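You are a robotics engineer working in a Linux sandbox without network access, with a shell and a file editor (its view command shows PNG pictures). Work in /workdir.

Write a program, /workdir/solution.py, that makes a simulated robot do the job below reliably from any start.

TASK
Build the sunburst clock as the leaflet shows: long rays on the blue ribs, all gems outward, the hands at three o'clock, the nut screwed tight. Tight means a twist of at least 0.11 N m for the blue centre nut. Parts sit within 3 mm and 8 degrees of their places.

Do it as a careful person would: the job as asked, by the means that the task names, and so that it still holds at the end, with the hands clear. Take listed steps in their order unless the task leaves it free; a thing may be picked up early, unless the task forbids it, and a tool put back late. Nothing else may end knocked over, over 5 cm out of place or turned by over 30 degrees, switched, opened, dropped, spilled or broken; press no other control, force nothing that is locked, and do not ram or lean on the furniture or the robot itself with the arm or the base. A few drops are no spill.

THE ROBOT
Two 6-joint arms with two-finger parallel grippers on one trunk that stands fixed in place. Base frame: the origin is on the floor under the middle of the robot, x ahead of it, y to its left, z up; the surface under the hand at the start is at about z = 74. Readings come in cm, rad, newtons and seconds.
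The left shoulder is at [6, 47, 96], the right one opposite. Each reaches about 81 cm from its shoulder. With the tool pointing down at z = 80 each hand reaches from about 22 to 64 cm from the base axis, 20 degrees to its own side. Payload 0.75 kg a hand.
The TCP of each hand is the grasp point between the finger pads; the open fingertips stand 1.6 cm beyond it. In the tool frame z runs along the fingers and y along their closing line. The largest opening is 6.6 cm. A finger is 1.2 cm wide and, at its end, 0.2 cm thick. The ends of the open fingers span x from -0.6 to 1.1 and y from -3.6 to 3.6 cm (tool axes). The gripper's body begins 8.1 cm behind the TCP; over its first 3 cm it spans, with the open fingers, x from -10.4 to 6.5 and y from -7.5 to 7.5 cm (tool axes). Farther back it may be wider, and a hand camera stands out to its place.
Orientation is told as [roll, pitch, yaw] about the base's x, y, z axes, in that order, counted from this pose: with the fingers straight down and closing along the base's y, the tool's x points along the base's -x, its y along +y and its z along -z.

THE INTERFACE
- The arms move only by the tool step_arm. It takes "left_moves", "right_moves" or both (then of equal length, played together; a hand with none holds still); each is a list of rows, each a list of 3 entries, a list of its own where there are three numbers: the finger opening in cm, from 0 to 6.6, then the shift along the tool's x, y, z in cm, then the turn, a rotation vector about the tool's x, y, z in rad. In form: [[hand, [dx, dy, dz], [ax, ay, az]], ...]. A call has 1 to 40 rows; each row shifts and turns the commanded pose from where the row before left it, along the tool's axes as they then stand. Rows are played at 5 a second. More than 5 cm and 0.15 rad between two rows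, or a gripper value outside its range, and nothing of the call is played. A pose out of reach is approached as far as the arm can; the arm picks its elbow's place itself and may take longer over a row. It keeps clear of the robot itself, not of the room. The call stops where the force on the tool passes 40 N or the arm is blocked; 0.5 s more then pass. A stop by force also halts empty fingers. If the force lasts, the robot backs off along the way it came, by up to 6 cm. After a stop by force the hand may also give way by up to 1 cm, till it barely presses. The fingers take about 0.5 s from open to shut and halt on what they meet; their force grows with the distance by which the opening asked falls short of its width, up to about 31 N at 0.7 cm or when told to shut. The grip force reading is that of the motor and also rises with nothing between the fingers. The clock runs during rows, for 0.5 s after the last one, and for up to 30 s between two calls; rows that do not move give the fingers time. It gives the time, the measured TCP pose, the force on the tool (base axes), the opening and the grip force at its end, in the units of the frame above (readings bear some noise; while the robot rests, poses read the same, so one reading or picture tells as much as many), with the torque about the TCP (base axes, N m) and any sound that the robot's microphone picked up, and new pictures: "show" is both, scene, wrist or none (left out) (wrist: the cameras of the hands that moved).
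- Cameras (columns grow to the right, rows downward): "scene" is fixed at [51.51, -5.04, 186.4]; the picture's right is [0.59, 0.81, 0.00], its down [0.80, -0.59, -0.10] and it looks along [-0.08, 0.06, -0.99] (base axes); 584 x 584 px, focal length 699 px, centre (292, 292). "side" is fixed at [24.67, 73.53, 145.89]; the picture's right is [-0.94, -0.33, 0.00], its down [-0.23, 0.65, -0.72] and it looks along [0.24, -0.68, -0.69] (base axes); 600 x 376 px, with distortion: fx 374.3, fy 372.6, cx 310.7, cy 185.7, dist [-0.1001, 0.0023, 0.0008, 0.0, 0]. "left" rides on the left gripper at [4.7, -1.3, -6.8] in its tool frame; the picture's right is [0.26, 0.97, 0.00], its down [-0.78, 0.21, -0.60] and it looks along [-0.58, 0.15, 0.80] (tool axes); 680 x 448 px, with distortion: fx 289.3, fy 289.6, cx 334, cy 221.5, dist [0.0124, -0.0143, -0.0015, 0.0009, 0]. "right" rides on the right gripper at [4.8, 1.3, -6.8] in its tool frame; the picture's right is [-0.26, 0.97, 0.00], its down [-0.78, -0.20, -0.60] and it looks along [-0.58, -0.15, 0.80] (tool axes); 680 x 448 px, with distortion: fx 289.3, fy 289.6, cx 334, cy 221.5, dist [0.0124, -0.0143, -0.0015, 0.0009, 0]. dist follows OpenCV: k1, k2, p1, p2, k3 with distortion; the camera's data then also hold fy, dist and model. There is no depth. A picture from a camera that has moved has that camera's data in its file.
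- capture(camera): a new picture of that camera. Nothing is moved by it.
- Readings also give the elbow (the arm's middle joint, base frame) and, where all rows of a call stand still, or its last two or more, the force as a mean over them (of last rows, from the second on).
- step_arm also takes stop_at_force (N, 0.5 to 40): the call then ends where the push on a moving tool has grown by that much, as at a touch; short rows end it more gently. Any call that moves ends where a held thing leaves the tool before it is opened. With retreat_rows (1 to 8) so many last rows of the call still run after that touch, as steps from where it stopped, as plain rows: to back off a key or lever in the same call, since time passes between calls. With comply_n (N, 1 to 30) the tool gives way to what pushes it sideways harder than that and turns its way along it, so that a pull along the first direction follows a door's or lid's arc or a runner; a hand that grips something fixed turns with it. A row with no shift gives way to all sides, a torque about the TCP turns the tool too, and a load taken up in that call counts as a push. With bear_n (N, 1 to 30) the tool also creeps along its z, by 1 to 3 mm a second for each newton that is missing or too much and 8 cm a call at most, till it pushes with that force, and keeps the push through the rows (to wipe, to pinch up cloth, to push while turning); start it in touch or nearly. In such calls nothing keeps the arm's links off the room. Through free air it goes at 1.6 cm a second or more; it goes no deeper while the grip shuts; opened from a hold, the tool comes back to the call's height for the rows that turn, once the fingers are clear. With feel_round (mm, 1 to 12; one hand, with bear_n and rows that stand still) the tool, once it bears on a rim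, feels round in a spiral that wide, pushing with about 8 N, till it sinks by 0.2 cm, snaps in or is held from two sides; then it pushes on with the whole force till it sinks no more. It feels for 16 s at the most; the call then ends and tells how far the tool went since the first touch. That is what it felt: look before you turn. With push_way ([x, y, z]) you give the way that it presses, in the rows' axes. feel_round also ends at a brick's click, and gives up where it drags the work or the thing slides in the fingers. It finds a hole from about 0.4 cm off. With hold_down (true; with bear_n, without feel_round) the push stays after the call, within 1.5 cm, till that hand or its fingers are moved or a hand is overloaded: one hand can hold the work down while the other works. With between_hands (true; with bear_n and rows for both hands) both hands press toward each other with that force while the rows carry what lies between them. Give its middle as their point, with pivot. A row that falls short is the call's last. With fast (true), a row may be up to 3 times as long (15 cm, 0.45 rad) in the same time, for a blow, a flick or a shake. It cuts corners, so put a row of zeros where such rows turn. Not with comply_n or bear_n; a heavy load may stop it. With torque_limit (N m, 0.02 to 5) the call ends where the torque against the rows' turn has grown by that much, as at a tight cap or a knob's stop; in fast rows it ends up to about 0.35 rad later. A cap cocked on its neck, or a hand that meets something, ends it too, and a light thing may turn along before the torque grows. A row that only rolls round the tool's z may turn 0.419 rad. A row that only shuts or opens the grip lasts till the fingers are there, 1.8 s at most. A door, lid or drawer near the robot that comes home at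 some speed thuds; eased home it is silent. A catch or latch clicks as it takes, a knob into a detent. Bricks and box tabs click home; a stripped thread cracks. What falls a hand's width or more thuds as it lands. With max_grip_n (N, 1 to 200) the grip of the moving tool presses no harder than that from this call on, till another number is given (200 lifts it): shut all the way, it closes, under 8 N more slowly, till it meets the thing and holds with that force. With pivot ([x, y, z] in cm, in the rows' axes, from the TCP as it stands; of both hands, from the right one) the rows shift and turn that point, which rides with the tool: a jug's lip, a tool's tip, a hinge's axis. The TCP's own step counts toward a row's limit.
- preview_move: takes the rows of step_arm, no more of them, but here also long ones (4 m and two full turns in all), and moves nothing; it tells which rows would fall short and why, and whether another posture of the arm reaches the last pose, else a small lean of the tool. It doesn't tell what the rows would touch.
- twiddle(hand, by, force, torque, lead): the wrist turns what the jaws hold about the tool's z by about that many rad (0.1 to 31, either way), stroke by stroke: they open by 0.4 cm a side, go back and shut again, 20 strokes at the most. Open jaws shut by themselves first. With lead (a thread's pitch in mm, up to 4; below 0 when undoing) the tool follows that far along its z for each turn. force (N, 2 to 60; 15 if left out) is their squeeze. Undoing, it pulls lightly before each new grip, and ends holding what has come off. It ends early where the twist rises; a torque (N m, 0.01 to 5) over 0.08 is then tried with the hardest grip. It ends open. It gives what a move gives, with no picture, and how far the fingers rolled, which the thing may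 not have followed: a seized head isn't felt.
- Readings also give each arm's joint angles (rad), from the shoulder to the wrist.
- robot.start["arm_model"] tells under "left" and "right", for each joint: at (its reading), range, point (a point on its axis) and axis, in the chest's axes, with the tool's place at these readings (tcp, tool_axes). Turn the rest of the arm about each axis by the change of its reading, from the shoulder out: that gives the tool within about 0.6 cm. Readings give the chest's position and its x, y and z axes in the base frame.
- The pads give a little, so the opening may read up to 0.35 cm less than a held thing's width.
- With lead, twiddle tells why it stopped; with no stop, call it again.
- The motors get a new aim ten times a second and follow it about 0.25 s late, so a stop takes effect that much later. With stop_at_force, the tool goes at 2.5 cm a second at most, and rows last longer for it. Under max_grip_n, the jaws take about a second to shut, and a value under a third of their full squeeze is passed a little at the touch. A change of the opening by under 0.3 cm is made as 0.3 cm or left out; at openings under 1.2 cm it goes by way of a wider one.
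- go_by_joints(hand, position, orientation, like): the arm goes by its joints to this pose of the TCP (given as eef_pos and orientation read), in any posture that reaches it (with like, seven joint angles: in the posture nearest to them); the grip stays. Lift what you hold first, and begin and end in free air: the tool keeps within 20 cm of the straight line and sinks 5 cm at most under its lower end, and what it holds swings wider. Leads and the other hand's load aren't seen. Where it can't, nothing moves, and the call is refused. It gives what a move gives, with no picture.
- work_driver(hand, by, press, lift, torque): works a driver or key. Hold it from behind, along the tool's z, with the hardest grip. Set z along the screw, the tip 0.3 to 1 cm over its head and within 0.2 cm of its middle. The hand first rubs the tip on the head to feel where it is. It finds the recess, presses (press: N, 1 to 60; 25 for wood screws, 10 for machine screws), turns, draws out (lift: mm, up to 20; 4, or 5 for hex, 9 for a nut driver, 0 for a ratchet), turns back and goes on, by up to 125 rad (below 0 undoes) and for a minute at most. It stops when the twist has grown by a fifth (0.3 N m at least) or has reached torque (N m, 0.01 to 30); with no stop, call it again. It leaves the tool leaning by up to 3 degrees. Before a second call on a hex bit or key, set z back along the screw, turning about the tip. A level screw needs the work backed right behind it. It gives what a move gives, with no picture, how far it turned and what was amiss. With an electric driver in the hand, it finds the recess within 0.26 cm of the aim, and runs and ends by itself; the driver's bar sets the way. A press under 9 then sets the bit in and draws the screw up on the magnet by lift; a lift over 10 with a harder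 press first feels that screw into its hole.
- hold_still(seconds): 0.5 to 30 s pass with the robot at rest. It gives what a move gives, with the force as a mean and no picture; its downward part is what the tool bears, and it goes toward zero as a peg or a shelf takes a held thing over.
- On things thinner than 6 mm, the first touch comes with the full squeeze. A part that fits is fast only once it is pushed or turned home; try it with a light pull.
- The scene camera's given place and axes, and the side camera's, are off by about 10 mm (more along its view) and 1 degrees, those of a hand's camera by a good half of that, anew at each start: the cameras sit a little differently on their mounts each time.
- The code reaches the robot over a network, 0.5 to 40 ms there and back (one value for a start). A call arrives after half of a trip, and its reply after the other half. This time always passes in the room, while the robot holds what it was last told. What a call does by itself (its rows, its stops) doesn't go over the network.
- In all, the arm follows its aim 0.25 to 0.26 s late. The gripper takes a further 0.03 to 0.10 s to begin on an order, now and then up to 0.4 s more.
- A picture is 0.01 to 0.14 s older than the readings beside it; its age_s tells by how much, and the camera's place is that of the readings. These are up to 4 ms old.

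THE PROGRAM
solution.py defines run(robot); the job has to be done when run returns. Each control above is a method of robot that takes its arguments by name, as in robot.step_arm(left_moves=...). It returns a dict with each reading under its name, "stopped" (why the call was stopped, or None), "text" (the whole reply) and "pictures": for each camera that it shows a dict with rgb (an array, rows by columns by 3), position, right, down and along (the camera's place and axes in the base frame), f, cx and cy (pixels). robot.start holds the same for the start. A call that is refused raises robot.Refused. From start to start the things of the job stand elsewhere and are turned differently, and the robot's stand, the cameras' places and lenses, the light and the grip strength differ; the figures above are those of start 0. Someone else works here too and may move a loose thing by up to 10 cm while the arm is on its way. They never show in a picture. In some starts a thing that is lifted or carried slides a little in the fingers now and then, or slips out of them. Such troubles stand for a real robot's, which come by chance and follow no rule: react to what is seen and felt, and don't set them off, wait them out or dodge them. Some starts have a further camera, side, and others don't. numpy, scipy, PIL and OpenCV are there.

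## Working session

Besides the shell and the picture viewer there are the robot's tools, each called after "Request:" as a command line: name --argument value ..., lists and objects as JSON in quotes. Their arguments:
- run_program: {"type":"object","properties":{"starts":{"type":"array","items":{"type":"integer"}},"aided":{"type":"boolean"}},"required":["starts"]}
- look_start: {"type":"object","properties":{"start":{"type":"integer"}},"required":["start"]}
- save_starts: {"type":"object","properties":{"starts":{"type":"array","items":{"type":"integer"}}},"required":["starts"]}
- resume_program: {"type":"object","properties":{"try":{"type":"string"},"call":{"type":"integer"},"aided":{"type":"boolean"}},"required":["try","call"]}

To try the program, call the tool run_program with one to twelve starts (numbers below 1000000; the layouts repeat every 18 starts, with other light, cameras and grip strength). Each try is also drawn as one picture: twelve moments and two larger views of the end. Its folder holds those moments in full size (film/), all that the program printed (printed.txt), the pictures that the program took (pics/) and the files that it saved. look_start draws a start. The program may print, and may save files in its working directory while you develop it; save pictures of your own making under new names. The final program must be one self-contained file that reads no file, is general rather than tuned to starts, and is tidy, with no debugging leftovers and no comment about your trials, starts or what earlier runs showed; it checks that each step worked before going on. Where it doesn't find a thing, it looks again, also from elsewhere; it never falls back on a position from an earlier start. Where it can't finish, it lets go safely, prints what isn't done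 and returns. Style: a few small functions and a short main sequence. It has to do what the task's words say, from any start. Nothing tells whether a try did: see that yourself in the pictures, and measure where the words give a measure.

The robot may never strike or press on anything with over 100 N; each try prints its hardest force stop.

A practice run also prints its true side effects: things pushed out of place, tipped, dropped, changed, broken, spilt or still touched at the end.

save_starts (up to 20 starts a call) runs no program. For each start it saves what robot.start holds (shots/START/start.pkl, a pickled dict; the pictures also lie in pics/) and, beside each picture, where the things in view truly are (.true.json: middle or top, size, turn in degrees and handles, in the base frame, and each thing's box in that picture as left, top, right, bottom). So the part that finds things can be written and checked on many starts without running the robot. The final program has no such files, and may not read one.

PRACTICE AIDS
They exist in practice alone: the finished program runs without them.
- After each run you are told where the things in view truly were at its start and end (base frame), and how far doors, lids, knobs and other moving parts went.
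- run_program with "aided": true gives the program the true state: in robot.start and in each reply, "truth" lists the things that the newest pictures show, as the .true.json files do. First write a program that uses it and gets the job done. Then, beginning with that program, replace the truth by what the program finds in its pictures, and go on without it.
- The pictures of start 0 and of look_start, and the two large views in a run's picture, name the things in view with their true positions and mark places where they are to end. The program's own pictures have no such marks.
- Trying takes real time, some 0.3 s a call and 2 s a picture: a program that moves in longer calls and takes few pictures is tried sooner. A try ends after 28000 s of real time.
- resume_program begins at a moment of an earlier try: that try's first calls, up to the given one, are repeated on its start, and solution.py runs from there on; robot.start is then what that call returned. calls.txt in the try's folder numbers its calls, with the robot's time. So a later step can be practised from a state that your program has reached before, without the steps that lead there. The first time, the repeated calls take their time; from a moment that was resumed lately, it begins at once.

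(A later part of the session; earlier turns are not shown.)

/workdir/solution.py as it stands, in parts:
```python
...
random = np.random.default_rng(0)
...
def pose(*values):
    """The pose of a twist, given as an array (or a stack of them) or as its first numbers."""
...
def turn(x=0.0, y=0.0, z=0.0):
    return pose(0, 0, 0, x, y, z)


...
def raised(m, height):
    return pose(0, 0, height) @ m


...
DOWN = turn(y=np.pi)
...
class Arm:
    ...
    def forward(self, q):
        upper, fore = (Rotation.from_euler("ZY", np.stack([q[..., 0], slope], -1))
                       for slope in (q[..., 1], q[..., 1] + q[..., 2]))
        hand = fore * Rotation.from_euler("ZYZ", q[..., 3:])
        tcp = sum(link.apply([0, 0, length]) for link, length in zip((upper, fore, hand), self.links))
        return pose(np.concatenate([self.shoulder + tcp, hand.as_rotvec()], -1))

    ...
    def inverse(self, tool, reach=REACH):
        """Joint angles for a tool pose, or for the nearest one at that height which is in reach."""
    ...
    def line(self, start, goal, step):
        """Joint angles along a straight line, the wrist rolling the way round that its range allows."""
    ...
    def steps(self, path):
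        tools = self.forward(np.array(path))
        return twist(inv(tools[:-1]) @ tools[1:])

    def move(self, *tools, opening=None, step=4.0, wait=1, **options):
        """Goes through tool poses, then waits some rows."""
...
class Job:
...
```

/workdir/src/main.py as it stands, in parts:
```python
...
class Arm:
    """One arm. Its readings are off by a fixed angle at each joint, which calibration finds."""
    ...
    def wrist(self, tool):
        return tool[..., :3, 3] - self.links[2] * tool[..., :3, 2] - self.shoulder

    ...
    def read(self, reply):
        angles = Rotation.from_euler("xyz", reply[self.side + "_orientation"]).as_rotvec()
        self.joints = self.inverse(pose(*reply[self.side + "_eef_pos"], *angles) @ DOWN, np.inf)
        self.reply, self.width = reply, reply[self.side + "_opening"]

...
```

```bash
cd /workdir; sed -n 331,700p src/d_job.py; cat src/z_shim.py; cat mk.sh
```

```text
            return self.find_top(part, view)
        return [view]

    def find_top(self, part, first_view):
        """Looks at a fallen ray from one side to learn which way its top faces. Returns the views."""
        ray, part.kind = part.kind, FALLEN[part.kind]
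        tools = levelled(part.pose, part.pose[2, 3]) @ FLIPS @ turn(z=np.pi / 2) @ turn(y=-0.25) @ DOWN @ pose(4.5, 0, -14)
        costs = np.array([arm.strain(tools, 0) for arm in self.arms])
        i, side = np.unravel_index(costs.argmin(), costs.shape)
        self.travel(self.arms[i], tools[side], opening=OPEN)
        views = [first_view, self.arms[i].look()]
        self.bench.locate(part, views)
        facing = max(gem_showing(views[1], ray, at) for at in part.pose @ FLIPS[side] @ turn(x=np.pi / 2) @ FLIPS)
        part.pose = part.pose @ FLIPS[side if facing > GEM_SEEN else 1 - side]
        return views

    def pick(self, part, seat):
        """Looks at a part twice and grips it. Returns its route, or None if it is on its seat already."""
        bench, wanted = self.bench, part.kind.upright
        views = self.find(part, seat)
        if bench.accept(part):
            return None
        way = route(self.arms, bench, part, seat)
        if part.kind.upright is not wanted or way.cost > IMPOSSIBLE:
            bench.mistaken.append(Part(wanted, part.pose))
            raise Mishap(f"no {wanted.name} can be taken from there")
        arm = way.arm
        self.travel(arm, raised(part.pose @ way.tool, HOVER), drop=2.5, opening=part.kind.width + 1.4)
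        bench.locate(part, views[:1] + [arm.look()])
        if bench.accept(part):
            return None
        arm.take(part.pose @ way.tool)
        bench.loose.remove(part)
        self.held = Part(part.kind, inv(way.grip))
        self.held.pose[[0, 2], 3] = (inv(arm.tool) @ part.pose)[[0, 2], 3]
        self.check_grip()
        return way

    def check_grip(self):
        if abs(self.active.width - self.held.kind.width) > 0.4:
            raise Mishap(f"the {self.held.kind.name} is not in the hand")

    def look_at_held(self):
        """Measures the held part, which may have slid, and the clock. Returns the part's pose in the hand."""
        self.check_grip()
        view, pad = self.active.look(), self.active.tool @ PAD
        shapes, sigma = placed(self.held.shapes, inv(PAD)), np.array([0.25, 0.06, 0.15, 0.015, 0.05, 0.03])
        still, slid = fit([view], shapes, pad, sigma, 8), fit([view], shapes, pad, 4 * sigma, 40)
        found = still if still.score > 0.9 * slid.score else slid
        if found.support < 0.3 or apart(found.pose, pad) > 0.8:
            raise Mishap(f"the {self.held.kind.name} has slid too far in the hand")
        self.bench.follow_clock(view.hide(shapes, found.pose))
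        return inv(self.active.tool) @ found.pose @ inv(PAD) @ self.held.pose

    def seat(self, seat):
        """Lowers the held part onto its seat. Returns the height left, or None if it will not go on."""
        arm, kind, in_hand = self.active, self.held.kind, self.held.pose

        def tool():
            tools = rolled(kind, self.bench.clock @ seat) @ inv(in_hand)
            return tools[(arm.strain(tools, HOVER) + 20 * np.abs(kind.rolls)).argmin()]

        for _ in range(3):
            self.travel(arm, raised(tool(), kind.entry + HOVER), margin=1.2, drop=2.0)
            in_hand = self.look_at_held()
            if norm(arm.wrist(tool())) > REACH:
                break
            height = lower(arm, tool(), kind.entry)
            if height < max(kind.entry - 0.6, SEATED):
                return height
        return None

    def put_down(self, spot=None):
        """Lays the held part on a spot of the mat, or else on the handiest free one."""
        arm, kind, grip = self.active, self.held.kind, inv(self.held.pose)
        if spot is None:
            spots = self.bench.free_spots(self.held)
            costs = hold_costs([arm], spots @ grip, HOVER, self.bench.terrain(), gripper_points(kind.width + 1.3))[0]
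            spot = spots[(costs + 0.05 * apart(spots, arm.tool)).argmin()]
        self.travel(arm, raised(spot @ grip, HOVER), drop=2.5)
        for height in (0.7, -0.1):
            arm.glide(raised(spot @ grip, height))
        part = self.let_go()
        part.kind, part.pose = kind.upright, levelled(spot, self.bench.clock[2, 3] + MAT - kind.upright.bottom)
        return part

    def let_go(self):
        """Opens the hand and draws it back. Returns the part, which now counts as loose."""
        arm, part = self.active, replace(self.held, pose=self.active.tool @ self.held.pose)
        self.held = None
        self.bench.loose.append(part)
        arm.grip(part.kind.width + 1.0)
        back = pose(*-1.5 * arm.tool[:2, 2] * (part.kind is not part.kind.upright)) @ arm.aimed
        arm.move(back, raised(back, 5), step=2.5, wait=2)
        return part

    def fit_next(self, kind):
        """Brings one part of a kind to its seat, or a step nearer to it."""
        parts = [part for part in self.bench.loose if part.kind.upright is kind]
        if not parts:
            raise Mishap(f"no {kind.name} is to be seen")
        if kind is DIAL and not self.pending:
            self.bench.check_rays(self.scene())
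        if self.bench.missing()[0] is not kind:
            raise Mishap("a ray has left its seat")
        part, seat = self.pending or choose(self.arms, self.bench, parts, self.active)
        self.pending = None
        way = self.pick(part, seat)
        if way is None:
            return
        turns = stroke(way.arm, self.bench.clock @ seat, way.grip) if kind is NUT and way.spot is None else [np.eye(4)]
        height = self.seat(seat @ turns[0]) if way.spot is None else None
        if height is None:
            self.pending = self.put_down(way.spot), seat
            return
        if kind is NUT:
            with suppress(Mishap):
                screw(way.arm, self.bench.clock @ seat, turns)
        part = self.let_go()
        found = fit([way.arm.look()], kind.shapes, self.bench.clock @ seat, (0.3, 0.3, 0.15, 0.03, 0.08, 0.08), 10)
        part.pose = found.pose
        if height > SEATED or found.support < 0.4 or not self.bench.accept(part):
            self.pending = part, seat

    def look_at_nut(self):
        """Measures the clock and the nut on its post. Returns how far down its thread the nut is."""
        view = self.active.look()
        self.bench.follow_clock(view)
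        seat = self.bench.clock @ NUT.seats[0]
        found = fit([view], NUT.shapes, raised(seat, -THREAD / 2), (0.15, 0.15, 0.4, 0.02, 0.02, 0.3), 10)
        if found.support < 0.3:
            self.bench.built.pop()
            raise Mishap("the nut has come off the post")
        return (seat - found.pose)[2, 3]

    def tighten(self):
        """Screws the nut down till two strokes running find it tight, and it is seen to be low."""
        def axis():
            return raised(self.bench.clock @ NUT.seats[0], -THREAD / 2)

        arms = sorted(self.arms, key=lambda arm: arm is not self.active)
        arm, grip = max(product(arms, grips(NUT)[0][:7]), key=lambda choice: len(stroke(choice[0], axis(), choice[1])))
        turns, tight_strokes = stroke(arm, axis(), grip), 0
        for _ in range(200 // len(turns)):
            self.travel(arm, raised(axis() @ turns[0] @ grip, HOVER + THREAD), margin=0.5, opening=NUT.width + 1.2)
            depth = self.look_at_nut()
            if tight_strokes == 2:
                self.tight = depth > THREAD / 2
                return
            arm.take(axis() @ turns[0] @ grip)
            tight_strokes = tight_strokes + 1 if screw(arm, axis(), turns) else 0
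            arm.grip(NUT.width + 1.2)

    def free_hand(self):
        """Gets the active hand empty and clear, whatever it was doing."""
        arm = self.active
        if self.held and abs(arm.width - self.held.kind.width) < 0.4:
            self.put_down()
        elif arm:
            self.held = None
            arm.grip(min(arm.width + 1, OPEN))
            arm.move(raised(arm.tool, 4), step=2.5)

    def steps_left(self):
        return [f"fit the {kind.name}" for kind in self.bench.missing()] + ["tighten the nut"] * (not self.tight)

    def build(self):
        """Does one step after another, looking round anew after each mishap."""
        fewest, vain_rounds, upset = len(self.steps_left()), 0, False
        while self.steps_left():
            try:
                if upset:
                    self.free_hand()
                    self.survey(closely=vain_rounds % 4 == 3)
                missing, upset = self.bench.missing(), False
                self.fit_next(missing[0]) if missing else self.tighten()
            except Mishap:
                upset = True
            left = len(self.steps_left())
            vain_rounds, fewest = (vain_rounds + 1) * (left >= fewest), min(left, fewest)
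            if vain_rounds > 10:
                raise Stuck("a step fails again and again")

    def withdraw(self):
        """Lets go of whatever is held and takes the hands clear."""
        for _ in range(3):
            with suppress(Mishap, self.robot.Refused):
                self.free_hand()
                return self.use(None)


def run(robot):
    job = Job(robot)
    try:
        job.start()
        job.build()
    except (Stuck, Mishap, robot.Refused) as reason:
        print(f"Stopped because {reason}. Not done:", ", ".join(job.steps_left()))
    job.withdraw()


# ---- development shim
import pickle as _pk, time as _tm, sys as _sys, traceback as _tb
np.set_printoptions(precision=2, suppress=True, linewidth=200)
class _Log:
    def __init__(s, robot):
        s.robot, s.start, s.Refused = robot, robot.start, robot.Refused
        s.f = open('log.pkl', 'wb'); s.n = 0; s.put('start', {}, robot.start)
    def put(s, name, kw, r):
        s.last = r if 'time' in r else getattr(s, 'last', dict(time=0)); r = dict(r); pics = {}
        for c, p in (r.get('pictures') or {}).items():
            p['n'] = (s.n, c); p = dict(p); p['png'] = cv2.imencode('.png', p.pop('rgb')[:, :, ::-1])[1].tobytes(); pics[c] = p
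        r['pictures'] = pics
        _pk.dump(dict(n=s.n, call=name, kw=kw, reply=r, wall=_tm.time()), s.f); s.f.flush(); s.n += 1
        if name != 'start':
            extra = [l for l in r.get('text', '').split('\n') if l and not l.startswith(('left_', 'right_', 'chest', 'time', 'left joints', 'right joints')) and 'pics/' not in l]
            if r.get('stopped') or (extra and name != 'capture'): _say('!!', name, r.get('stopped'), extra)
    def __getattr__(s, name):
        def call(**kw):
            r = getattr(s.robot, name)(**kw); s.put(name, kw, r); return r
        return call
_L = None
def _say(*a): print(f'[{_L.n - 1} {_L.last["time"]:.0f}s]', *a, file=_T, flush=True)
def _rec(**k): _pk.dump(dict(n=_L.n - 1, **k), _F); _F.flush()
def _tw(m): t = twist(m); return np.r_[t[:3], np.degrees(t[3:])]
def _wrap(owner, name, after=None, before=None):
    old = getattr(owner, name)
    def new(*a, **k):
        if before: before(*a, **k)
        r = old(*a, **k)
        if after: after(r, *a, **k)
        return r
    setattr(owner, name, new)
def _kname(k): return k.name + ('' if k.upright is k else '~')
def _kindname(shapes):
    for k in [*ORDER, *FALLEN.values()]:
        if k.shapes is shapes: return _kname(k)
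    return 'clock' if len(shapes) >= len(CLOCK) else 'gem' if len(shapes) == 1 and len(shapes[0][0]) == 24 else 'held'
def _state(job):
    K = [*ORDER, *FALLEN.values()]; P = lambda p: p and (K.index(p.kind), p.pose)
    return dict(clock=job.bench.clock, arms=[(a.offsets, a.mount, a.aim, a.lead, a.opening) for a in job.arms], active=job.active and job.active.side, shift=job.scene_shift,
             loose=[P(p) for p in job.bench.loose], built=[P(p) for p in job.bench.built], held=P(job.held))
def _restore(robot, run, n):
    f = open(f'/workdir/runs/{run}/fits.pkl', 'rb'); start = _pk.load(open(f'/workdir/runs/{run}/log.pkl', 'rb'))['reply']
    while True:
        st = _pk.load(f)
        if st['what'] == 'state' and st['n'] == n: break
    now, robot.start = robot.start, start; job = Job(robot); robot.start = now
    K = [*ORDER, *FALLEN.values()]; P = lambda p: p and Part(K[p[0]], p[1])
    job.bench = Bench(st['clock']); job.scene_shift = st['shift']; job.bench.loose = [P(p) for p in st['loose']]; job.held = P(st['held'])
    job.bench.built = [Part(K[k], min(K[k].seats, key=lambda s: norm(s - m))) for k, m in st['built']]
    for a, v in zip(job.arms, st['arms']):
        a.offsets, a.mount, a.aim, a.lead, a.opening = v; a.read(now)
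        if a.side == st['active']: job.active = a
    return job
def _install():
    me = type('M', (), {'__getattr__': lambda s, n: globals()[n], '__setattr__': lambda s, n, v: globals().__setitem__(n, v)})()
    _wrap(View, '__init__', lambda r, v, p, place: v.__dict__.update(n=p.get('n'), hidden=[]))
    _wrap(View, 'hide', lambda r, v, sh, fr: v.hidden.append((sh, fr)))
    def on_fit(r, views, shapes, guess, sigma, reach):
        name = _kindname(shapes); by = _sys._getframe(2).f_code.co_name
        _rec(what='fit', by=by, name=name, shapes=shapes, views=[(v.n, v.place, list(v.hidden)) for v in views], guess=guess, sigma=sigma, reach=reach, pose=r.pose, support=r.support, score=r.score)
        _say('      fit', by, name, len(views), f'sup {r.support:.2f} sc {r.score:.0f}', 'at', r.pose[:3, 3], 'moved', _tw(inv(guess) @ r.pose))
    _wrap(me, 'fit', on_fit)
    _wrap(me, 'adjust', lambda r, arms, *a: _say('adjust', _tw(r), *[(np.degrees(x.offsets), x.mount[:3, 3]) for x in arms]))
    _wrap(Bench, 'find_parts', lambda r, b, v: (_say('parts', len(b.built), 'built', ' '.join(f'{p.kind.name}({p.pose[0,3]:.1f},{p.pose[1,3]:.1f},{np.degrees(np.arctan2(p.pose[1,0],p.pose[0,0])):.0f})' for p in b.loose))))
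    _wrap(Bench, 'locate', lambda r, b, p, v: _say('   located', _kname(p.kind), _tw(p.pose), 'tilt %.0f' % np.degrees(np.arccos(min(p.pose[2, 2], 1)))))
    _wrap(Bench, 'accept', lambda r, b, p: r and _say('BUILT', p.kind.name, len(b.built)))
    def on_glide(r, arm, tool, **k):
        e = arm.tool @ inv(tool); _say('      glide', arm.side, tool[:3, 3], 'err mm', 10 * (arm.tool[:3, 3] - tool[:3, 3]), 'deg', _tw(e)[3:], 'lag', 10 * (arm.tool[:3, 3] - arm.aimed[:3, 3]), 'F', arm.reply[arm.side + '_wrist_force'])
    _wrap(Arm, 'glide', on_glide)
    def on_move(r, arm, *tools, **k):
        fr = _sys._getframe(2)
        if fr.f_code.co_name == 'lower' and 'goal' in fr.f_locals:
            t = fr.f_locals['tool']; _say('      stage', 'goal %.2f' % fr.f_locals['goal'], 'err mm', 10 * (t[:3, :3].T @ (arm.tool - t)[:3, 3])[:2], 'h %.2f' % (arm.tool - t)[2, 3], 'F', arm.reply[arm.side + '_wrist_force'])
        if fr.f_code.co_name == 'screw': _say('      turn', 'j6 %.2f/%.2f' % (arm.joints[5], arm.aim[5]), 'torque %.2f' % arm.torque)
    _wrap(Arm, 'move', on_move)
    _wrap(me, 'lower', lambda r, arm, tool, entry: _say('   lower %.2f' % r, 'span %.1f' % norm(arm.wrist(tool))))
    _wrap(Arm, 'grip', lambda r, arm, o: _say('   grip', o, arm.width, arm.tool[:3, 3]))
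    _wrap(me, 'screw', lambda r, arm, axis, turns: _say('   screw', r, len(turns), 'torque %.2f' % arm.torque, 'nut', (inv(axis) @ arm.tool @ pose(0, 0, 1.8))[:3, 3], 'w', arm.width, 'tilt %.0f' % np.degrees(np.arccos(-arm.tool[2, 2]))))
    _wrap(Job, 'look_at_nut', lambda r, job: _say('   depth %.2f' % r))
    _wrap(Job, 'tighten', lambda r, job: _say('TIGHT', job.tight), before=lambda job: _rec(what='state', **_state(job)))
    _wrap(Arm, 'rebase', before=lambda arm: _say('   rebase', _tw(inv(arm.tool) @ arm.aimed)))
    _wrap(me, 'route', lambda r, arms, b, part, seat: _say('route', _kname(part.kind), part.pose[:3, 3], r.arm.side, 'grip', r.grip[:3, 3], 'tilt %.0f' % np.degrees(np.arccos(min(1, -r.grip[2, 2]))), 'to', seat[:2, 3], r.spot if r.spot is None else _tw(r.spot)))
    _wrap(Job, 'put_down', lambda r, job, *a: _say('PUT DOWN', r.kind.name, r.pose[:3, 3]))
    _wrap(Job, 'fit_next', before=lambda job, kind: (_rec(what='state', **_state(job)), _say('NEXT', kind.name)))
    _wrap(Job, 'seat', before=lambda job, seat: _rec(what='state', **_state(job)))
    for e in (Mishap, Stuck): e.__init__ = lambda s, *a: _say(type(s).__name__.upper(), *a)
_run = run
def run(robot):
    global _L, _T, _F
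    _T, _F = open('trace.txt', 'w'), open('fits.pkl', 'wb'); _L = _Log(robot); _install(); t = _tm.process_time()
    try: _run(_L)
    except Exception: _tb.print_exc(file=_T); _T.flush(); raise
    print('cpu', round(_tm.process_time() - t), 'sim', _L.last['time'], 'calls', _L.n)
#!/bin/bash
cd /workdir/src; cat a_geom.py b_vision.py c_arm.py d_job.py > main.py
if [ "$1" = final ]; then cp main.py ../solution.py; else cat main.py z_shim.py $1 > ../solution.py; fi
python3 -c "import ast;ast.parse(open('/workdir/solution.py').read())"; wc -l main.py
```

```bash
cd /workdir; ls -lt /tmp/x_*.py | head; ls runs; cat $(ls -t /tmp/x_nut*.py | head -1); cat dev/tr.sh; cat dev/hands.py
```

```text
-rw-r--r-- 1 agent agent   89 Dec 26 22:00 /tmp/x_hub3.py
-rw-r--r-- 1 agent agent  266 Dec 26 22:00 /tmp/x_hub2.py
-rw-r--r-- 1 agent agent  938 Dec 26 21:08 /tmp/x_hub.py
-rw-r--r-- 1 agent agent 1734 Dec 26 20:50 /tmp/x_nut4.py
-rw-r--r-- 1 agent agent 1552 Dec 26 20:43 /tmp/x_nut3.py
-rw-r--r-- 1 agent agent 1396 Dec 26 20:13 /tmp/x_nut2.py
-rw-r--r-- 1 agent agent 1113 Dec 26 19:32 /tmp/x_nut1.py
-rw-r--r-- 1 agent agent  126 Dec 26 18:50 /tmp/x_nonut.py
-rw-r--r-- 1 agent agent 2487 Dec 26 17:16 /tmp/x_ins.py
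-rw-r--r-- 1 agent agent 1328 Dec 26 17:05 /tmp/x_steps.py
002_start0
003_start7
004_start0
005_start0
005_start12
005_start3
005_start4
006_start3
007_start3
008_start0
008_start17
009_start0
009_start17
010_start0
010_start17
011_start17
012_start17
013_start0
013_start13
013_start14
013_start3
013_start7
013_start8
014_start0
014_start14
014_start3
014_start7
014_start8
015_start8
016_start8
017_start8
018_start0
018_start12
018_start14
018_start15
018_start3
018_start8
019_start18
019_start21
019_start25
019_start26
019_start30
019_start32
def _nutlook(job, tag):
    arm = job.active; v = arm.look()
    f = fit([v], NUT.shapes, job.bench.clock @ pose(0, 0, 4.8), (0.2, 0.2, 0.5, 0.02, 0.02, 0.3), 12)
    print('NUTLOOK', tag, _tw(inv(job.bench.clock) @ f.pose)[:3], round(f.support, 2), 'tool', (inv(job.bench.clock) @ arm.tool)[:3, 3], arm.width)
    return f.support
def _run(robot):
    job = _restore(robot, '014_start8', 390); arm = job.active; seat = NUT.seats[0]
    tool = job.bench.clock @ seat @ inv(job.held.pose)
    def say(tag): print(tag, 'j6 %.2f/%.2f' % (arm.joints[5], arm.aim[5]), 'h %.2f' % (arm.tool - tool)[2, 3], 'xy', (arm.tool - tool)[:2, 3], 'w', arm.width, 'Fz', arm.reply['left_wrist_force'][2], 'T', arm.reply['left_ft_torque'][2], 't', arm.reply['time'])
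    for h in (1.9, 1.3, 0.9): lag = arm.glide(raised(tool, h))
    arm.move(raised(arm.aimed, -0.5), step=0.3); say('down')
    def roll(to, dz=0, **k):
        q = arm.aim.copy(); q[5] = to; arm.move(raised(arm.forward(q + arm.offsets), dz), **k)
    try:
        for stroke in range(9):
            roll(2.6, torque_limit=0.13); say(f's{stroke}')
            arm.grip(3.3)
            if _nutlook(job, stroke) < 0.4: return
            roll(2.6 - 10 * np.pi / 6, dz=0.6 - (arm.tool - tool)[2, 3]); arm.grip(0); say('regrip')
    except Mishap as e:
        say('stop'); print(arm.reply['text'][-130:])
    r = robot.hold_still(seconds=1); arm.read(r); say('still')
    for i in range(4):
        q = arm.aim.copy(); q[5] += 0.05; arm.move(arm.forward(q + arm.offsets), wait=3); say('more'); print([l for l in arm.reply['text'].split('\n') if 'sound' in l or 'torque' in l and 'left' in l])
    arm.grip(3.3); _nutlook(job, 'open'); arm.move(raised(arm.tool, 5)); _nutlook(job, 'end')
#!/bin/bash
# tr.sh RUN [from] [to]: main events
awk -v a=${2:-0} -v b=${3:-99999} '{n=substr($1,2)+0} n>=a && n<=b' /workdir/runs/$1/trace.txt | grep -v "  turn \|fit measure\|fit gem\|glide\|stage\|fit check_rays\|follow_clock\|^\S* \S* route\|   grip\|stops so far: ., the hardest at .. N'\]$" | cut -c1-${W:-150}
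from fv import *
import sys
for run in sys.argv[1:]:
    r=Run(run); print(run)
    for f in r.fits:
        if f['by']=='look_at_nut' or f['by']=='fit_next' and f['name']=='nut':
            c=[g for g in r.fits if g['n']<=f['n'] and g['by']=='follow_clock'][-1]
            v=r.views(f)[0]; clock=c['pose']; out=[]
            cover=placed(NUT.shapes,inv(clock)@f['pose'])
            for k,over in ((HOUR,placed(MINUTE.shapes,MINUTE.seats[0])+cover),(MINUTE,cover)):
                sh=k.shapes[:1]+[(p,None) for p,_ in k.shapes[1:]+placed(over,inv(k.seats[0]))]
                g=fit([v],sh,clock@k.seats[0],(.05,.05,.05,.01,.01,.15),20)
                t=twist(inv(clock@k.seats[0])@g.pose); out.append('%5.1f (%.2f)'%(np.degrees(t[5]),g.support))
            print('  ',f['n'],'clock %.1f'%np.degrees(twist(clock)[5]),'nut z %.2f'%(f['pose']-clock)[2,3],*out)
```

```bash
cd /workdir; grep -n "!!" runs/019_start21/trace.txt | head -20 | cut -c1-400; grep -n "!!" runs/019_start25/trace.txt | head -20 | cut -c1-400; grep -l "meet the robot" runs/*/trace.txt
```

```text
480:[210 499s] !! step_arm None ["right hand out of reach, approached as far as the arm can: row 5 (row 5: the arm would meet the robot's body; short by 2.1 cm and 0.0 rad)"]
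655:[295 696s] !! step_arm None ["right hand out of reach, approached as far as the arm can: row 4 (row 4: the arm would meet the robot's body; short by 1.7 cm and 0.0 rad)"]
687:[302 718s] !! step_arm None ["right hand out of reach, approached as far as the arm can: row 4 (row 4: the arm would meet the robot's body; short by 2.2 cm and 0.0 rad)"]
719:[309 741s] !! step_arm None ["right hand out of reach, approached as far as the arm can: row 4 (row 4: the arm would meet the robot's body; short by 2.2 cm and 0.0 rad)"]
816:[355 867s] !! step_arm None ["right hand out of reach, approached as far as the arm can: row 4 (row 4: the arm would meet the robot's body; short by 2.0 cm and 0.0 rad)"]
849:[362 890s] !! step_arm None ["right hand out of reach, approached as far as the arm can: row 4 (row 4: the arm would meet the robot's body; short by 2.2 cm and 0.0 rad)"]
924:[392 981s] !! step_arm None ["right hand out of reach, approached as far as the arm can: row 4 (row 4: the arm would meet the robot's body; short by 2.1 cm and 0.0 rad)"]
957:[399 1003s] !! step_arm None ["right hand out of reach, approached as far as the arm can: row 4 (row 4: the arm would meet the robot's body; short by 1.9 cm and 0.0 rad)"]
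990:[406 1026s] !! step_arm None ["right hand out of reach, approached as far as the arm can: row 4 (row 4: the arm would meet the robot's body; short by 2.1 cm and 0.0 rad)"]
1051:[433 1102s] !! step_arm None ["right hand out of reach, approached as far as the arm can: row 4 (row 4: the arm would meet the robot's body; short by 2.2 cm and 0.0 rad)"]
1084:[440 1124s] !! step_arm None ["right hand out of reach, approached as far as the arm can: row 4 (row 4: the arm would meet the robot's body; short by 2.3 cm and 0.0 rad)"]
1117:[447 1147s] !! step_arm None ["right hand out of reach, approached as far as the arm can: row 4 (row 4: the arm would meet the robot's body; short by 2.1 cm and 0.0 rad)"]
342:[144 362s] !! step_arm None ["right hand out of reach, approached as far as the arm can: row 2 (row 2: the arm would meet the robot's body; short by 0.8 cm and 0.0 rad)"]
345:[145 364s] !! step_arm None ["right hand out of reach, approached as far as the arm can: row 7 (row 7: the arm would meet the robot's body; short by 0.3 cm and 0.0 rad)"]
348:[147 367s] !! step_arm None ["right hand out of reach, approached as far as the arm can: row 1 (row 1: the arm would meet the robot's body; short by 0.4 cm and 0.0 rad)"]
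351:[149 370s] !! step_arm None ["right hand out of reach, approached as far as the arm can: row 1 (row 1: the arm would meet the robot's body; short by 0.9 cm and 0.017 rad)"]
354:[150 372s] !! step_arm None ["right hand out of reach, approached as far as the arm can: row 7 (row 7: the arm would meet the robot's body; short by 0.3 cm and 0.0 rad)"]
357:[152 376s] !! step_arm None ["right hand out of reach, approached as far as the arm can: row 1 (row 1: the arm would meet the robot's body; short by 0.5 cm and 0.0 rad)"]
360:[154 379s] !! step_arm None ["right hand out of reach, approached as far as the arm can: row 1 (row 1: the arm would meet the robot's body; short by 0.6 cm and 0.0 rad)"]
363:[156 382s] !! step_arm None ["right hand out of reach, approached as far as the arm can: row 1 (row 1: the arm would meet the robot's body; short by 0.6 cm and 0.0 rad)"]
366:[157 384s] !! step_arm None ["right hand out of reach, approached as far as the arm can: row 8 (row 8: the arm would meet the robot's body; short by 0.3 cm and 0.0 rad)"]
370:[159 387s] !! step_arm None ["right hand out of reach, approached as far as the arm can: row 1 (row 1: the arm would meet the robot's body; short by 0.9 cm and 0.017 rad)"]
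373:[161 390s] !! step_arm None ["right hand out of reach, approached as far as the arm can: row 1 (row 1: the arm would meet the robot's body; short by 0.5 cm and 0.0 rad)"]
376:[162 392s] !! step_arm None ["right hand out of reach, approached as far as the arm can: row 7 (row 7: the arm would meet the robot's body; short by 0.3 cm and 0.0 rad)"]
runs/018_start15/trace.txt
runs/019_start21/trace.txt
runs/019_start25/trace.txt
```

```bash
cd /workdir/dev; cat base.py | head -60; cat st.py; cat > /tmp/sc1.py <<'EOF'
import sys; sys.path.insert(0,'/workdir/dev'); sys.path.insert(0,'/workdir/src')
import pickle, numpy as np
np.set_printoptions(precision=2, suppress=True, linewidth=200)
import main as M
def load(run):
    f=open(f'/workdir/runs/{run}/log.pkl','rb'); out=[]
    while True:
        try: out.append(pickle.load(f))
        except EOFError: return out
for run in ['018_start15','019_start21','019_start25']:
    L=load(run)
    class R: start=L[0]['reply']
    arms={s:M.Arm(R,s) for s in ('left','right')}
    print(run, arms['right'].shoulder, arms['right'].links)
    for e in L[1:]:
        t=e['reply'].get('text','')
        if "robot's body" in t:
            s='left' if 'left hand out' in t else 'right'; a=arms[s]; a.read(e['reply'])
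            T=a.tool
            print(e['n'],s,'tcp',T[:3,3],'z',T[:3,2],'x',T[:3,0],'wrist',a.wrist(T)+a.shoulder,'elbow',e['reply'][s+'_elbow'],'q',a.joints)
EOF
python3 /tmp/sc1.py
```

```text
import numpy as np, cv2, os, pickle, time
from scipy.spatial.transform import Rotation as Rot
DOWN = np.diag([-1.0, 1.0, -1.0])
def rpy(r, p, y): return Rot.from_euler('xyz', [r, p, y]).as_matrix() @ DOWN
def rv(v): return Rot.from_rotvec(v).as_matrix()
class Logged:
    """records every call and reply in log.pkl"""
    def __init__(s, robot):
        s.robot, s.start, s.Refused = robot, robot.start, robot.Refused
        s.f = open('log.pkl', 'wb'); s.n = 0; s.note = None; s.put('start', {}, robot.start)
    def put(s, name, kw, r):
        r = dict(r); pics = {}
        for c, p in (r.get('pictures') or {}).items():
            p = dict(p); p['png'] = cv2.imencode('.png', p.pop('rgb')[:, :, ::-1])[1].tobytes(); pics[c] = p
        r['pictures'] = pics
        pickle.dump(dict(n=s.n, call=name, kw=kw, reply=r, note=s.note, wall=time.time()), s.f); s.f.flush(); s.n += 1; s.note = None
    def __getattr__(s, name):
        def call(**kw):
            r = getattr(s.robot, name)(**kw); s.put(name, kw, r); return r
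        return call
class Arm:
    def __init__(s, robot, side):
        s.robot, s.side = robot, side
        s.take(robot.start); s.cp, s.cR = s.p.copy(), s.R.copy(); s.grip = 6.6
    def take(s, r):
        s.r = r
        s.p = np.array(r[s.side + '_eef_pos']); s.R = rpy(*r[s.side + '_orientation'])
    def rows(s, p, R, grip, step=3.0, turn=0.14):
        p = np.array(p, float)
        w = Rot.from_matrix(s.cR.T @ R).as_rotvec()
        n = int(max(1, np.ceil(np.linalg.norm(p - s.cp) / step), np.ceil(np.linalg.norm(w) / turn)))
        out = []
        d = (p - s.cp) / n
        for i in range(n):
            out.append([grip, list(map(float, s.cR.T @ d)), list(map(float, w / n))])
            s.cR = s.cR @ rv(w / n)
        s.cp = p
        return out
    def go(s, p, R, grip=None, still=2, step=3.0, quiet=False, **kw):
        if grip is not None: s.grip = grip
        rows = s.rows(p, R, s.grip, step) + [[s.grip, [0, 0, 0], [0, 0, 0]]] * still
        while rows:
            s.robot.note = dict(side=s.side, cp=s.cp.copy(), cR=s.cR.copy())
            r = s.robot.step_arm(**{s.side + '_moves': rows[:40]}, **kw); rows = rows[40:]
        s.take(r)
        extra = [l for l in r['text'].split('\n') if not l.startswith(('left', 'right', 'chest', 'time'))]
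        if not quiet or extra: print(s.robot.n - 1, s.side, np.round(s.cp, 1), 'err', np.round(s.p - s.cp, 2), 'F', r[s.side + '_wrist_force'], 'op', r[s.side + '_opening'], r['stopped'], extra)
        if np.linalg.norm(s.p - s.cp) > 2: s.cp, s.cR = s.p.copy(), s.R.copy()
        return r
def tool(head, tilt=0.0, lean=None):
    """fingers down, tool's -x toward head; tilt>0 swings the fingers toward lean (default head)"""
    lean = head if lean is None else lean
    return rv(np.array([np.sin(lean), -np.cos(lean), 0]) * tilt) @ rpy(0, 0, head)
def load(path):
    out = []
    with open(path + '/log.pkl', 'rb') as f:
        while True:
            try: out.append(pickle.load(f))
            except Exception: return out
def img(p): return cv2.imdecode(np.frombuffer(p['png'], np.uint8), 1)
import sys,time,types; sys.path.insert(0,'/workdir/dev')
import base
exec(open('/workdir/src/main.py').read()); exec(open('/workdir/src/z_shim.py').read())
def restore(run,n):
    log=base.load('/workdir/runs/'+run); now=[l['reply'] for l in log[:n+1] if 'left_eef_pos' in l['reply']][-1]
    return _restore(types.SimpleNamespace(start=now),run,n)
018_start15 [  5.99 -46.99  95.99] [30.59 30.   19.97]
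61 right tcp [ 25.82 -48.05  84.53] z [ 0.35  0.25 -0.9 ] x [0.7  0.58 0.43] wrist [ 18.84 -52.95 102.59] elbow [2.2, -45.19, 126.3] q [-0.43 -0.14  2.62  0.76  0.56  1.39]
66 right tcp [ 25.18 -48.22  84.78] z [ 0.34  0.23 -0.91] x [0.7  0.59 0.41] wrist [ 18.34 -52.79 102.98] elbow [0.99, -44.7, 126.09] q [-0.44 -0.18  2.63  0.7   0.58  1.44]
019_start21 [  6.01 -46.99  96.01] [30.59 30.   19.98]
210 right tcp [ 32.47 -30.37  81.4 ] z [ 0.57 -0.07 -0.82] x [ 0.82 -0.07  0.57] wrist [ 21.07 -28.96  97.75] elbow [12.7, -39.02, 124.68] q [ 0.87  0.35  2.34 -1.42  0.51 -0.87]
295 right tcp [ 33.68 -30.32  80.66] z [ 0.57 -0.06 -0.82] x [ 0.81 -0.08  0.58] wrist [ 22.25 -29.09  97.  ] elbow [13.91, -38.3, 124.3] q [ 0.83  0.39  2.32 -1.5   0.48 -0.82]
302 right tcp [ 33.44 -30.48  80.69] z [ 0.57 -0.08 -0.82] x [ 0.82 -0.07  0.57] wrist [ 22.11 -28.82  97.07] elbow [13.71, -38.31, 124.29] q [ 0.85  0.39  2.32 -1.45  0.5  -0.87]
309 right tcp [ 33.18 -30.94  80.76] z [ 0.56 -0.08 -0.82] x [ 0.82 -0.07  0.57] wrist [ 21.96 -29.34  97.22] elbow [13.51, -38.69, 124.51] q [ 0.84  0.38  2.33 -1.45  0.49 -0.87]
355 right tcp [ 33.16 -30.36  80.86] z [ 0.57 -0.08 -0.82] x [ 0.82 -0.07  0.57] wrist [ 21.8  -28.71  97.22] elbow [13.5, -38.38, 124.38] q [ 0.86  0.38  2.32 -1.43  0.51 -0.87]
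362 right tcp [ 33.22 -30.94  80.69] z [ 0.56 -0.09 -0.82] x [ 0.82 -0.06  0.56] wrist [ 22.07 -29.12  97.18] elbow [13.61, -38.5, 124.4] q [ 0.84  0.38  2.33 -1.42  0.5  -0.9 ]
392 right tcp [ 33.3  -30.47  80.79] z [ 0.56 -0.08 -0.82] x [ 0.82 -0.06  0.57] wrist [ 22.04 -28.92  97.23] elbow [13.6, -38.49, 124.4] q [ 0.84  0.38  2.32 -1.44  0.5  -0.88]
399 right tcp [ 33.81 -30.5   80.48] z [ 0.57 -0.09 -0.82] x [ 0.82 -0.07  0.57] wrist [ 22.47 -28.72  96.83] elbow [14.12, -38.0, 124.11] q [ 0.84  0.41  2.31 -1.46  0.51 -0.86]
406 right tcp [ 33.08 -30.55  80.83] z [ 0.56 -0.09 -0.82] x [ 0.82 -0.07  0.57] wrist [ 21.8  -28.8   97.23] elbow [13.52, -38.41, 124.4] q [ 0.86  0.38  2.32 -1.42  0.51 -0.88]
433 right tcp [ 33.28 -30.85  80.74] z [ 0.56 -0.09 -0.82] x [ 0.82 -0.07  0.56] wrist [ 22.11 -29.11  97.22] elbow [13.59, -38.51, 124.4] q [ 0.84  0.38  2.32 -1.43  0.5  -0.89]
440 right tcp [ 33.27 -30.55  80.75] z [ 0.56 -0.08 -0.82] x [ 0.82 -0.07  0.57] wrist [ 22.03 -28.86  97.19] elbow [13.6, -38.39, 124.3] q [ 0.85  0.39  2.32 -1.43  0.5  -0.88]
447 right tcp [ 33.52 -30.88  80.67] z [ 0.57 -0.08 -0.82] x [ 0.82 -0.06  0.57] wrist [ 22.22 -29.31  97.07] elbow [13.78, -38.48, 124.3] q [ 0.83  0.39  2.33 -1.47  0.49 -0.86]
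019_start25 [  6.   -46.99  96.01] [30.59 29.99 19.97]
144 right tcp [ 31.21 -18.92  78.01] z [ 0.7   0.39 -0.6 ] x [ 0.45 -0.89 -0.05] wrist [ 17.2  -26.63  89.98] elbow [15.3, -30.1, 119.7] q [ 1.07  0.68  2.33 -2.52  0.82  1.54]
145 right tcp [ 30.56 -19.01  78.37] z [ 0.69  0.39 -0.61] x [ 0.45 -0.89 -0.05] wrist [ 16.73 -26.73  90.53] elbow [14.7, -30.5, 120.2] q [ 1.08  0.66  2.34 -2.5   0.8   1.53]
147 right tcp [ 30.88 -18.97  78.1 ] z [ 0.7   0.39 -0.6 ] x [ 0.45 -0.89 -0.05] wrist [ 16.95 -26.67  90.17] elbow [15.1, -30.22, 119.91] q [ 1.08  0.67  2.33 -2.51  0.81  1.54]
149 right tcp [ 31.12 -18.96  77.92] z [ 0.69  0.38 -0.61] x [ 0.45 -0.89 -0.05] wrist [ 17.29 -26.61  90.13] elbow [15.3, -30.2, 119.79] q [ 1.06  0.68  2.33 -2.51  0.8   1.53]
150 right tcp [ 30.75 -19.13  78.27] z [ 0.7   0.38 -0.61] x [ 0.45 -0.89 -0.05] wrist [ 16.86 -26.81  90.39] elbow [14.89, -30.41, 120.11] q [ 1.08  0.66  2.34 -2.5   0.81  1.53]
152 right tcp [ 30.94 -18.77  78.18] z [ 0.7   0.39 -0.6 ] x [ 0.45 -0.89 -0.05] wrist [ 16.97 -26.49  90.18] elbow [15.0, -30.18, 119.89] q [ 1.08  0.68  2.33 -2.5   0.81  1.53]
154 right tcp [ 30.89 -19.01  78.07] z [ 0.69  0.38 -0.61] x [ 0.44 -0.89 -0.05] wrist [ 17.04 -26.54  90.33] elbow [15.0, -30.28, 119.99] q [ 1.08  0.67  2.33 -2.49  0.79  1.52]
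156 right tcp [ 30.83 -19.16  78.14] z [ 0.7   0.39 -0.6 ] x [ 0.45 -0.89 -0.06] wrist [ 16.94 -26.98  90.17] elbow [15.1, -30.29, 119.89] q [ 1.07  0.67  2.34 -2.53  0.82  1.55]
157 right tcp [ 30.76 -19.03  78.34] z [ 0.7   0.38 -0.61] x [ 0.45 -0.89 -0.05] wrist [ 16.84 -26.67  90.46] elbow [14.81, -30.5, 120.21] q [ 1.08  0.66  2.34 -2.49  0.8   1.52]
159 right tcp [ 31.15 -19.06  77.93] z [ 0.7   0.38 -0.61] x [ 0.44 -0.89 -0.05] wrist [ 17.25 -26.61  90.13] elbow [15.2, -30.3, 119.91] q [ 1.07  0.68  2.33 -2.51  0.8   1.53]
161 right tcp [ 30.84 -18.92  78.14] z [ 0.69  0.39 -0.6 ] x [ 0.46 -0.89 -0.06] wrist [ 16.99 -26.77  90.21] elbow [15.1, -30.3, 119.92] q [ 1.07  0.67  2.34 -2.52  0.81  1.54]
162 right tcp [ 30.77 -19.22  78.33] z [ 0.69  0.38 -0.61] x [ 0.45 -0.89 -0.05] wrist [ 16.9  -26.87  90.49] elbow [14.9, -30.5, 120.2] q [ 1.07  0.66  2.34 -2.5   0.8   1.53]
```

View /workdir/start0/pics/000_side.png

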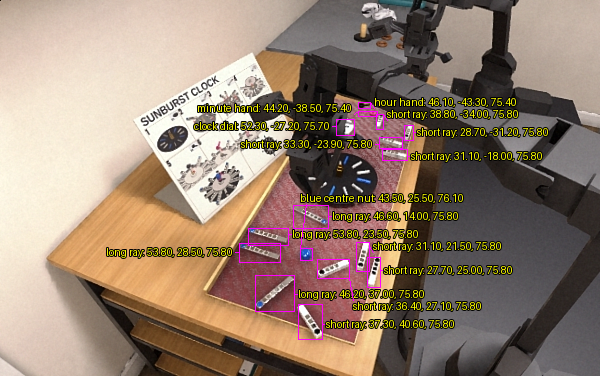

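```bash
cd /workdir; ls runs/019_start25 runs/019_start25/film; W=200 dev/tr.sh 019_start25 120 150 | head -60
```

```text
runs/019_start25:
calls.txt
film
film.png
fits.pkl
log.pkl
pics
printed.txt
solution.py
trace.txt

runs/019_start25/film:
00_0s.png
01_18s.png
02_43s.png
03_61s.png
04_95s.png
05_126s.png
06_160s.png
07_190s.png
08_227s.png
09_278s.png
10_346s.png
11_393s.png
[121 305s]       fit look_at_held held 1 sup 0.89 sc 128 at [ 43.4  -12.86  80.88] moved [-0.18  0.01 -0.01 -0.08 -1.77  0.45]
[121 305s]       fit look_at_held held 1 sup 0.60 sc 118 at [ 43.49 -12.71  80.37] moved [-0.55 -0.08  0.38 -0.13 -7.57 -0.66]
[128 323s]    lower 0.47 span 57.7
[133 332s] PUT DOWN long ray [ 40.03 -21.48  75.65]
[133 332s] NEXT long ray
[135 339s]    located long ray [ 39.93 -21.63  75.65  -0.06   0.21 178.37] tilt 0
[137 346s]    located long ray~ [ 39.93 -21.59  75.57  -0.16   0.14 178.55] tilt 0
[139 352s]    located long ray~ [ 39.94 -21.62  75.65  -0.05   0.03  -1.5 ] tilt 0
[144 362s] !! step_arm None ["right hand out of reach, approached as far as the arm can: row 2 (row 2: the arm would meet the robot's body; short by 0.8 cm and 0.0 rad)"]
[144 362s]    rebase [-0.27  1.29  0.29 -0.59 -0.   -0.3 ]
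[144 362s] MISHAP a pose is out of reach
[145 364s] !! step_arm None ["right hand out of reach, approached as far as the arm can: row 7 (row 7: the arm would meet the robot's body; short by 0.3 cm and 0.0 rad)"]
[145 364s]    rebase [ 0.11 -0.07  0.38  0.35  0.12  0.3 ]
[145 364s] MISHAP a pose is out of reach
[147 367s] !! step_arm None ["right hand out of reach, approached as far as the arm can: row 1 (row 1: the arm would meet the robot's body; short by 0.4 cm and 0.0 rad)"]
[147 367s]    rebase [-0.07  0.69  0.7   0.05 -0.12 -0.08]
[147 367s] MISHAP a pose is out of reach
[149 370s] !! step_arm None ["right hand out of reach, approached as far as the arm can: row 1 (row 1: the arm would meet the robot's body; short by 0.9 cm and 0.017 rad)"]
[149 370s]    rebase [-0.26  0.66  0.09  0.99 -0.06  0.66]
[149 370s] MISHAP a pose is out of reach
[150 372s] !! step_arm None ["right hand out of reach, approached as far as the arm can: row 7 (row 7: the arm would meet the robot's body; short by 0.3 cm and 0.0 rad)"]
[150 372s]    rebase [-0.09 -0.09  0.24  0.17 -0.04  0.04]
[150 372s] MISHAP a pose is out of reach
```

```bash
cd /workdir; cp solution.py /tmp/solution_019.py; cat > /tmp/x_probe.py <<'EOF'
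def _run(robot):
    job = Job(robot); rng = np.random.default_rng(1); out = []
    for arm in job.arms: arm.move(raised(arm.aimed, 5), arm.home)
    arm = job.arms[1]
    arm.move(pose(42, -35, 95) @ DOWN)
    for i in range(420):
        tilt = rng.uniform(0, 0.95); lean = rng.uniform(-np.pi, np.pi) if tilt < 0.5 else rng.uniform(-1.7, 1.7); roll = rng.uniform(-np.pi, np.pi)
        R = turn(z=lean) @ turn(y=-tilt) @ turn(z=roll - lean) @ DOWN
        y, z = rng.uniform(-60, 5), rng.uniform(75.5, 88)
        far, near = pose(48, y, z) @ R, pose(18, y, z) @ R
        q = arm.inverse(far)
        if abs(q[5]) > 2.8 or q[4] > 2.1: continue
        path = arm.line(arm.aim + arm.lead, q, 30)
        rows = [s for s in arm.steps(path[np.unique(np.linspace(0, len(path) - 1, 6).round().astype(int))])]
        k = len(rows); far = arm.forward(q); d = far[:3, :3].T @ np.array([-1.0, 0, 0])
        rows += [np.r_[d, 0, 0, 0]] * 30
        try:
            r = robot.preview_move(right_moves=[[6.6, list(map(float, s[:3])), list(map(float, s[3:]))] for s in rows])
        except robot.Refused as e:
            print('refused', e); continue
        out.append((far, k, r['text']))
        if i < 4: print(k, r['text'][:600])
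    _pk.dump(out, open('probe.pkl', 'wb'))
EOF
./mk.sh /tmp/x_probe.py
```

```text
1092 main.py
```

Request:
run_program --starts '[0]' --aided true

```text
start 0: the program ran to its end; ended at 22 s after 374 calls; force stops 0; side effects: none; picture: runs/020_start0/film.png
truly, at the start (base frame, cm): long ray middle [46.2, 37.0, 75.8], turned -25.0 degrees; short ray middle [38.8, -34.0, 75.8], turned -179.0 degrees; short ray middle [28.7, -31.2, 75.8], turned -2.0 degrees; long ray middle [53.8, 28.5, 75.8], turned -91.0 degrees; short ray middle [33.3, -23.9, 75.8], turned -99.0 degrees; short ray middle [31.1, -18.0, 75.8], turned -92.0 degrees; long ray middle [53.8, 23.5, 75.8], turned -90.0 degrees; short ray middle [37.3, 40.6, 75.8], turned 51.0 degrees; short ray middle [36.4, 27.1, 75.8], turned -44.0 degrees; long ray middle [46.6, 14.0, 75.8], turned 76.0 degrees; short ray middle [27.7, 25.0, 75.8], turned -180.0 degrees; short ray middle [31.1, 21.5, 75.8], turned 2.0 degrees; clock dial middle [52.3, -27.2, 75.7], turned -84.0 degrees; hour hand middle [46.1, -43.3, 75.4], turned 123.0 degrees; minute hand middle [44.2, -38.5, 75.4], turned -90.0 degrees; blue centre nut middle [43.5, 25.5, 76.1], turned -90.0 degrees
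truly, at the end (base frame, cm): long ray middle [46.2, 37.0, 75.8], turned -25.0 degrees; short ray middle [38.8, -34.0, 75.8], turned -179.0 degrees; short ray middle [28.7, -31.2, 75.8], turned -2.0 degrees; long ray middle [53.8, 28.5, 75.8], turned -91.0 degrees; short ray middle [33.3, -23.9, 75.8], turned -99.0 degrees; short ray middle [31.1, -18.0, 75.8], turned -92.0 degrees; long ray middle [53.8, 23.5, 75.8], turned -90.0 degrees; short ray middle [37.3, 40.6, 75.8], turned 51.0 degrees; short ray middle [36.4, 27.1, 75.8], turned -44.0 degrees; long ray middle [46.6, 14.0, 75.8], turned 76.0 degrees; short ray middle [27.7, 25.0, 75.8], turned -180.0 degrees; short ray middle [31.1, 21.5, 75.8], turned 2.0 degrees; clock dial middle [52.3, -27.2, 75.7], turned -84.0 degrees; hour hand middle [46.1, -43.3, 75.4], turned 123.0 degrees; minute hand middle [44.2, -38.5, 75.4], turned -90.0 degrees; blue centre nut middle [43.5, 25.5, 76.1], turned -90.0 degrees
5 right hand would fall short: row 32, 33, 34, 35 (row 32: the arm would meet the robot's body; short by 1.2 cm and 0.0 rad; no clear posture reaches the last pose from here)
5 right hand would fall short: row 33, 34, 35 (row 33: the arm would meet the robot's body; short by 1.0 cm and 0.0 rad; no clear posture reaches the last pose from here)
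cpu 7 sim 12.2 calls 375
```

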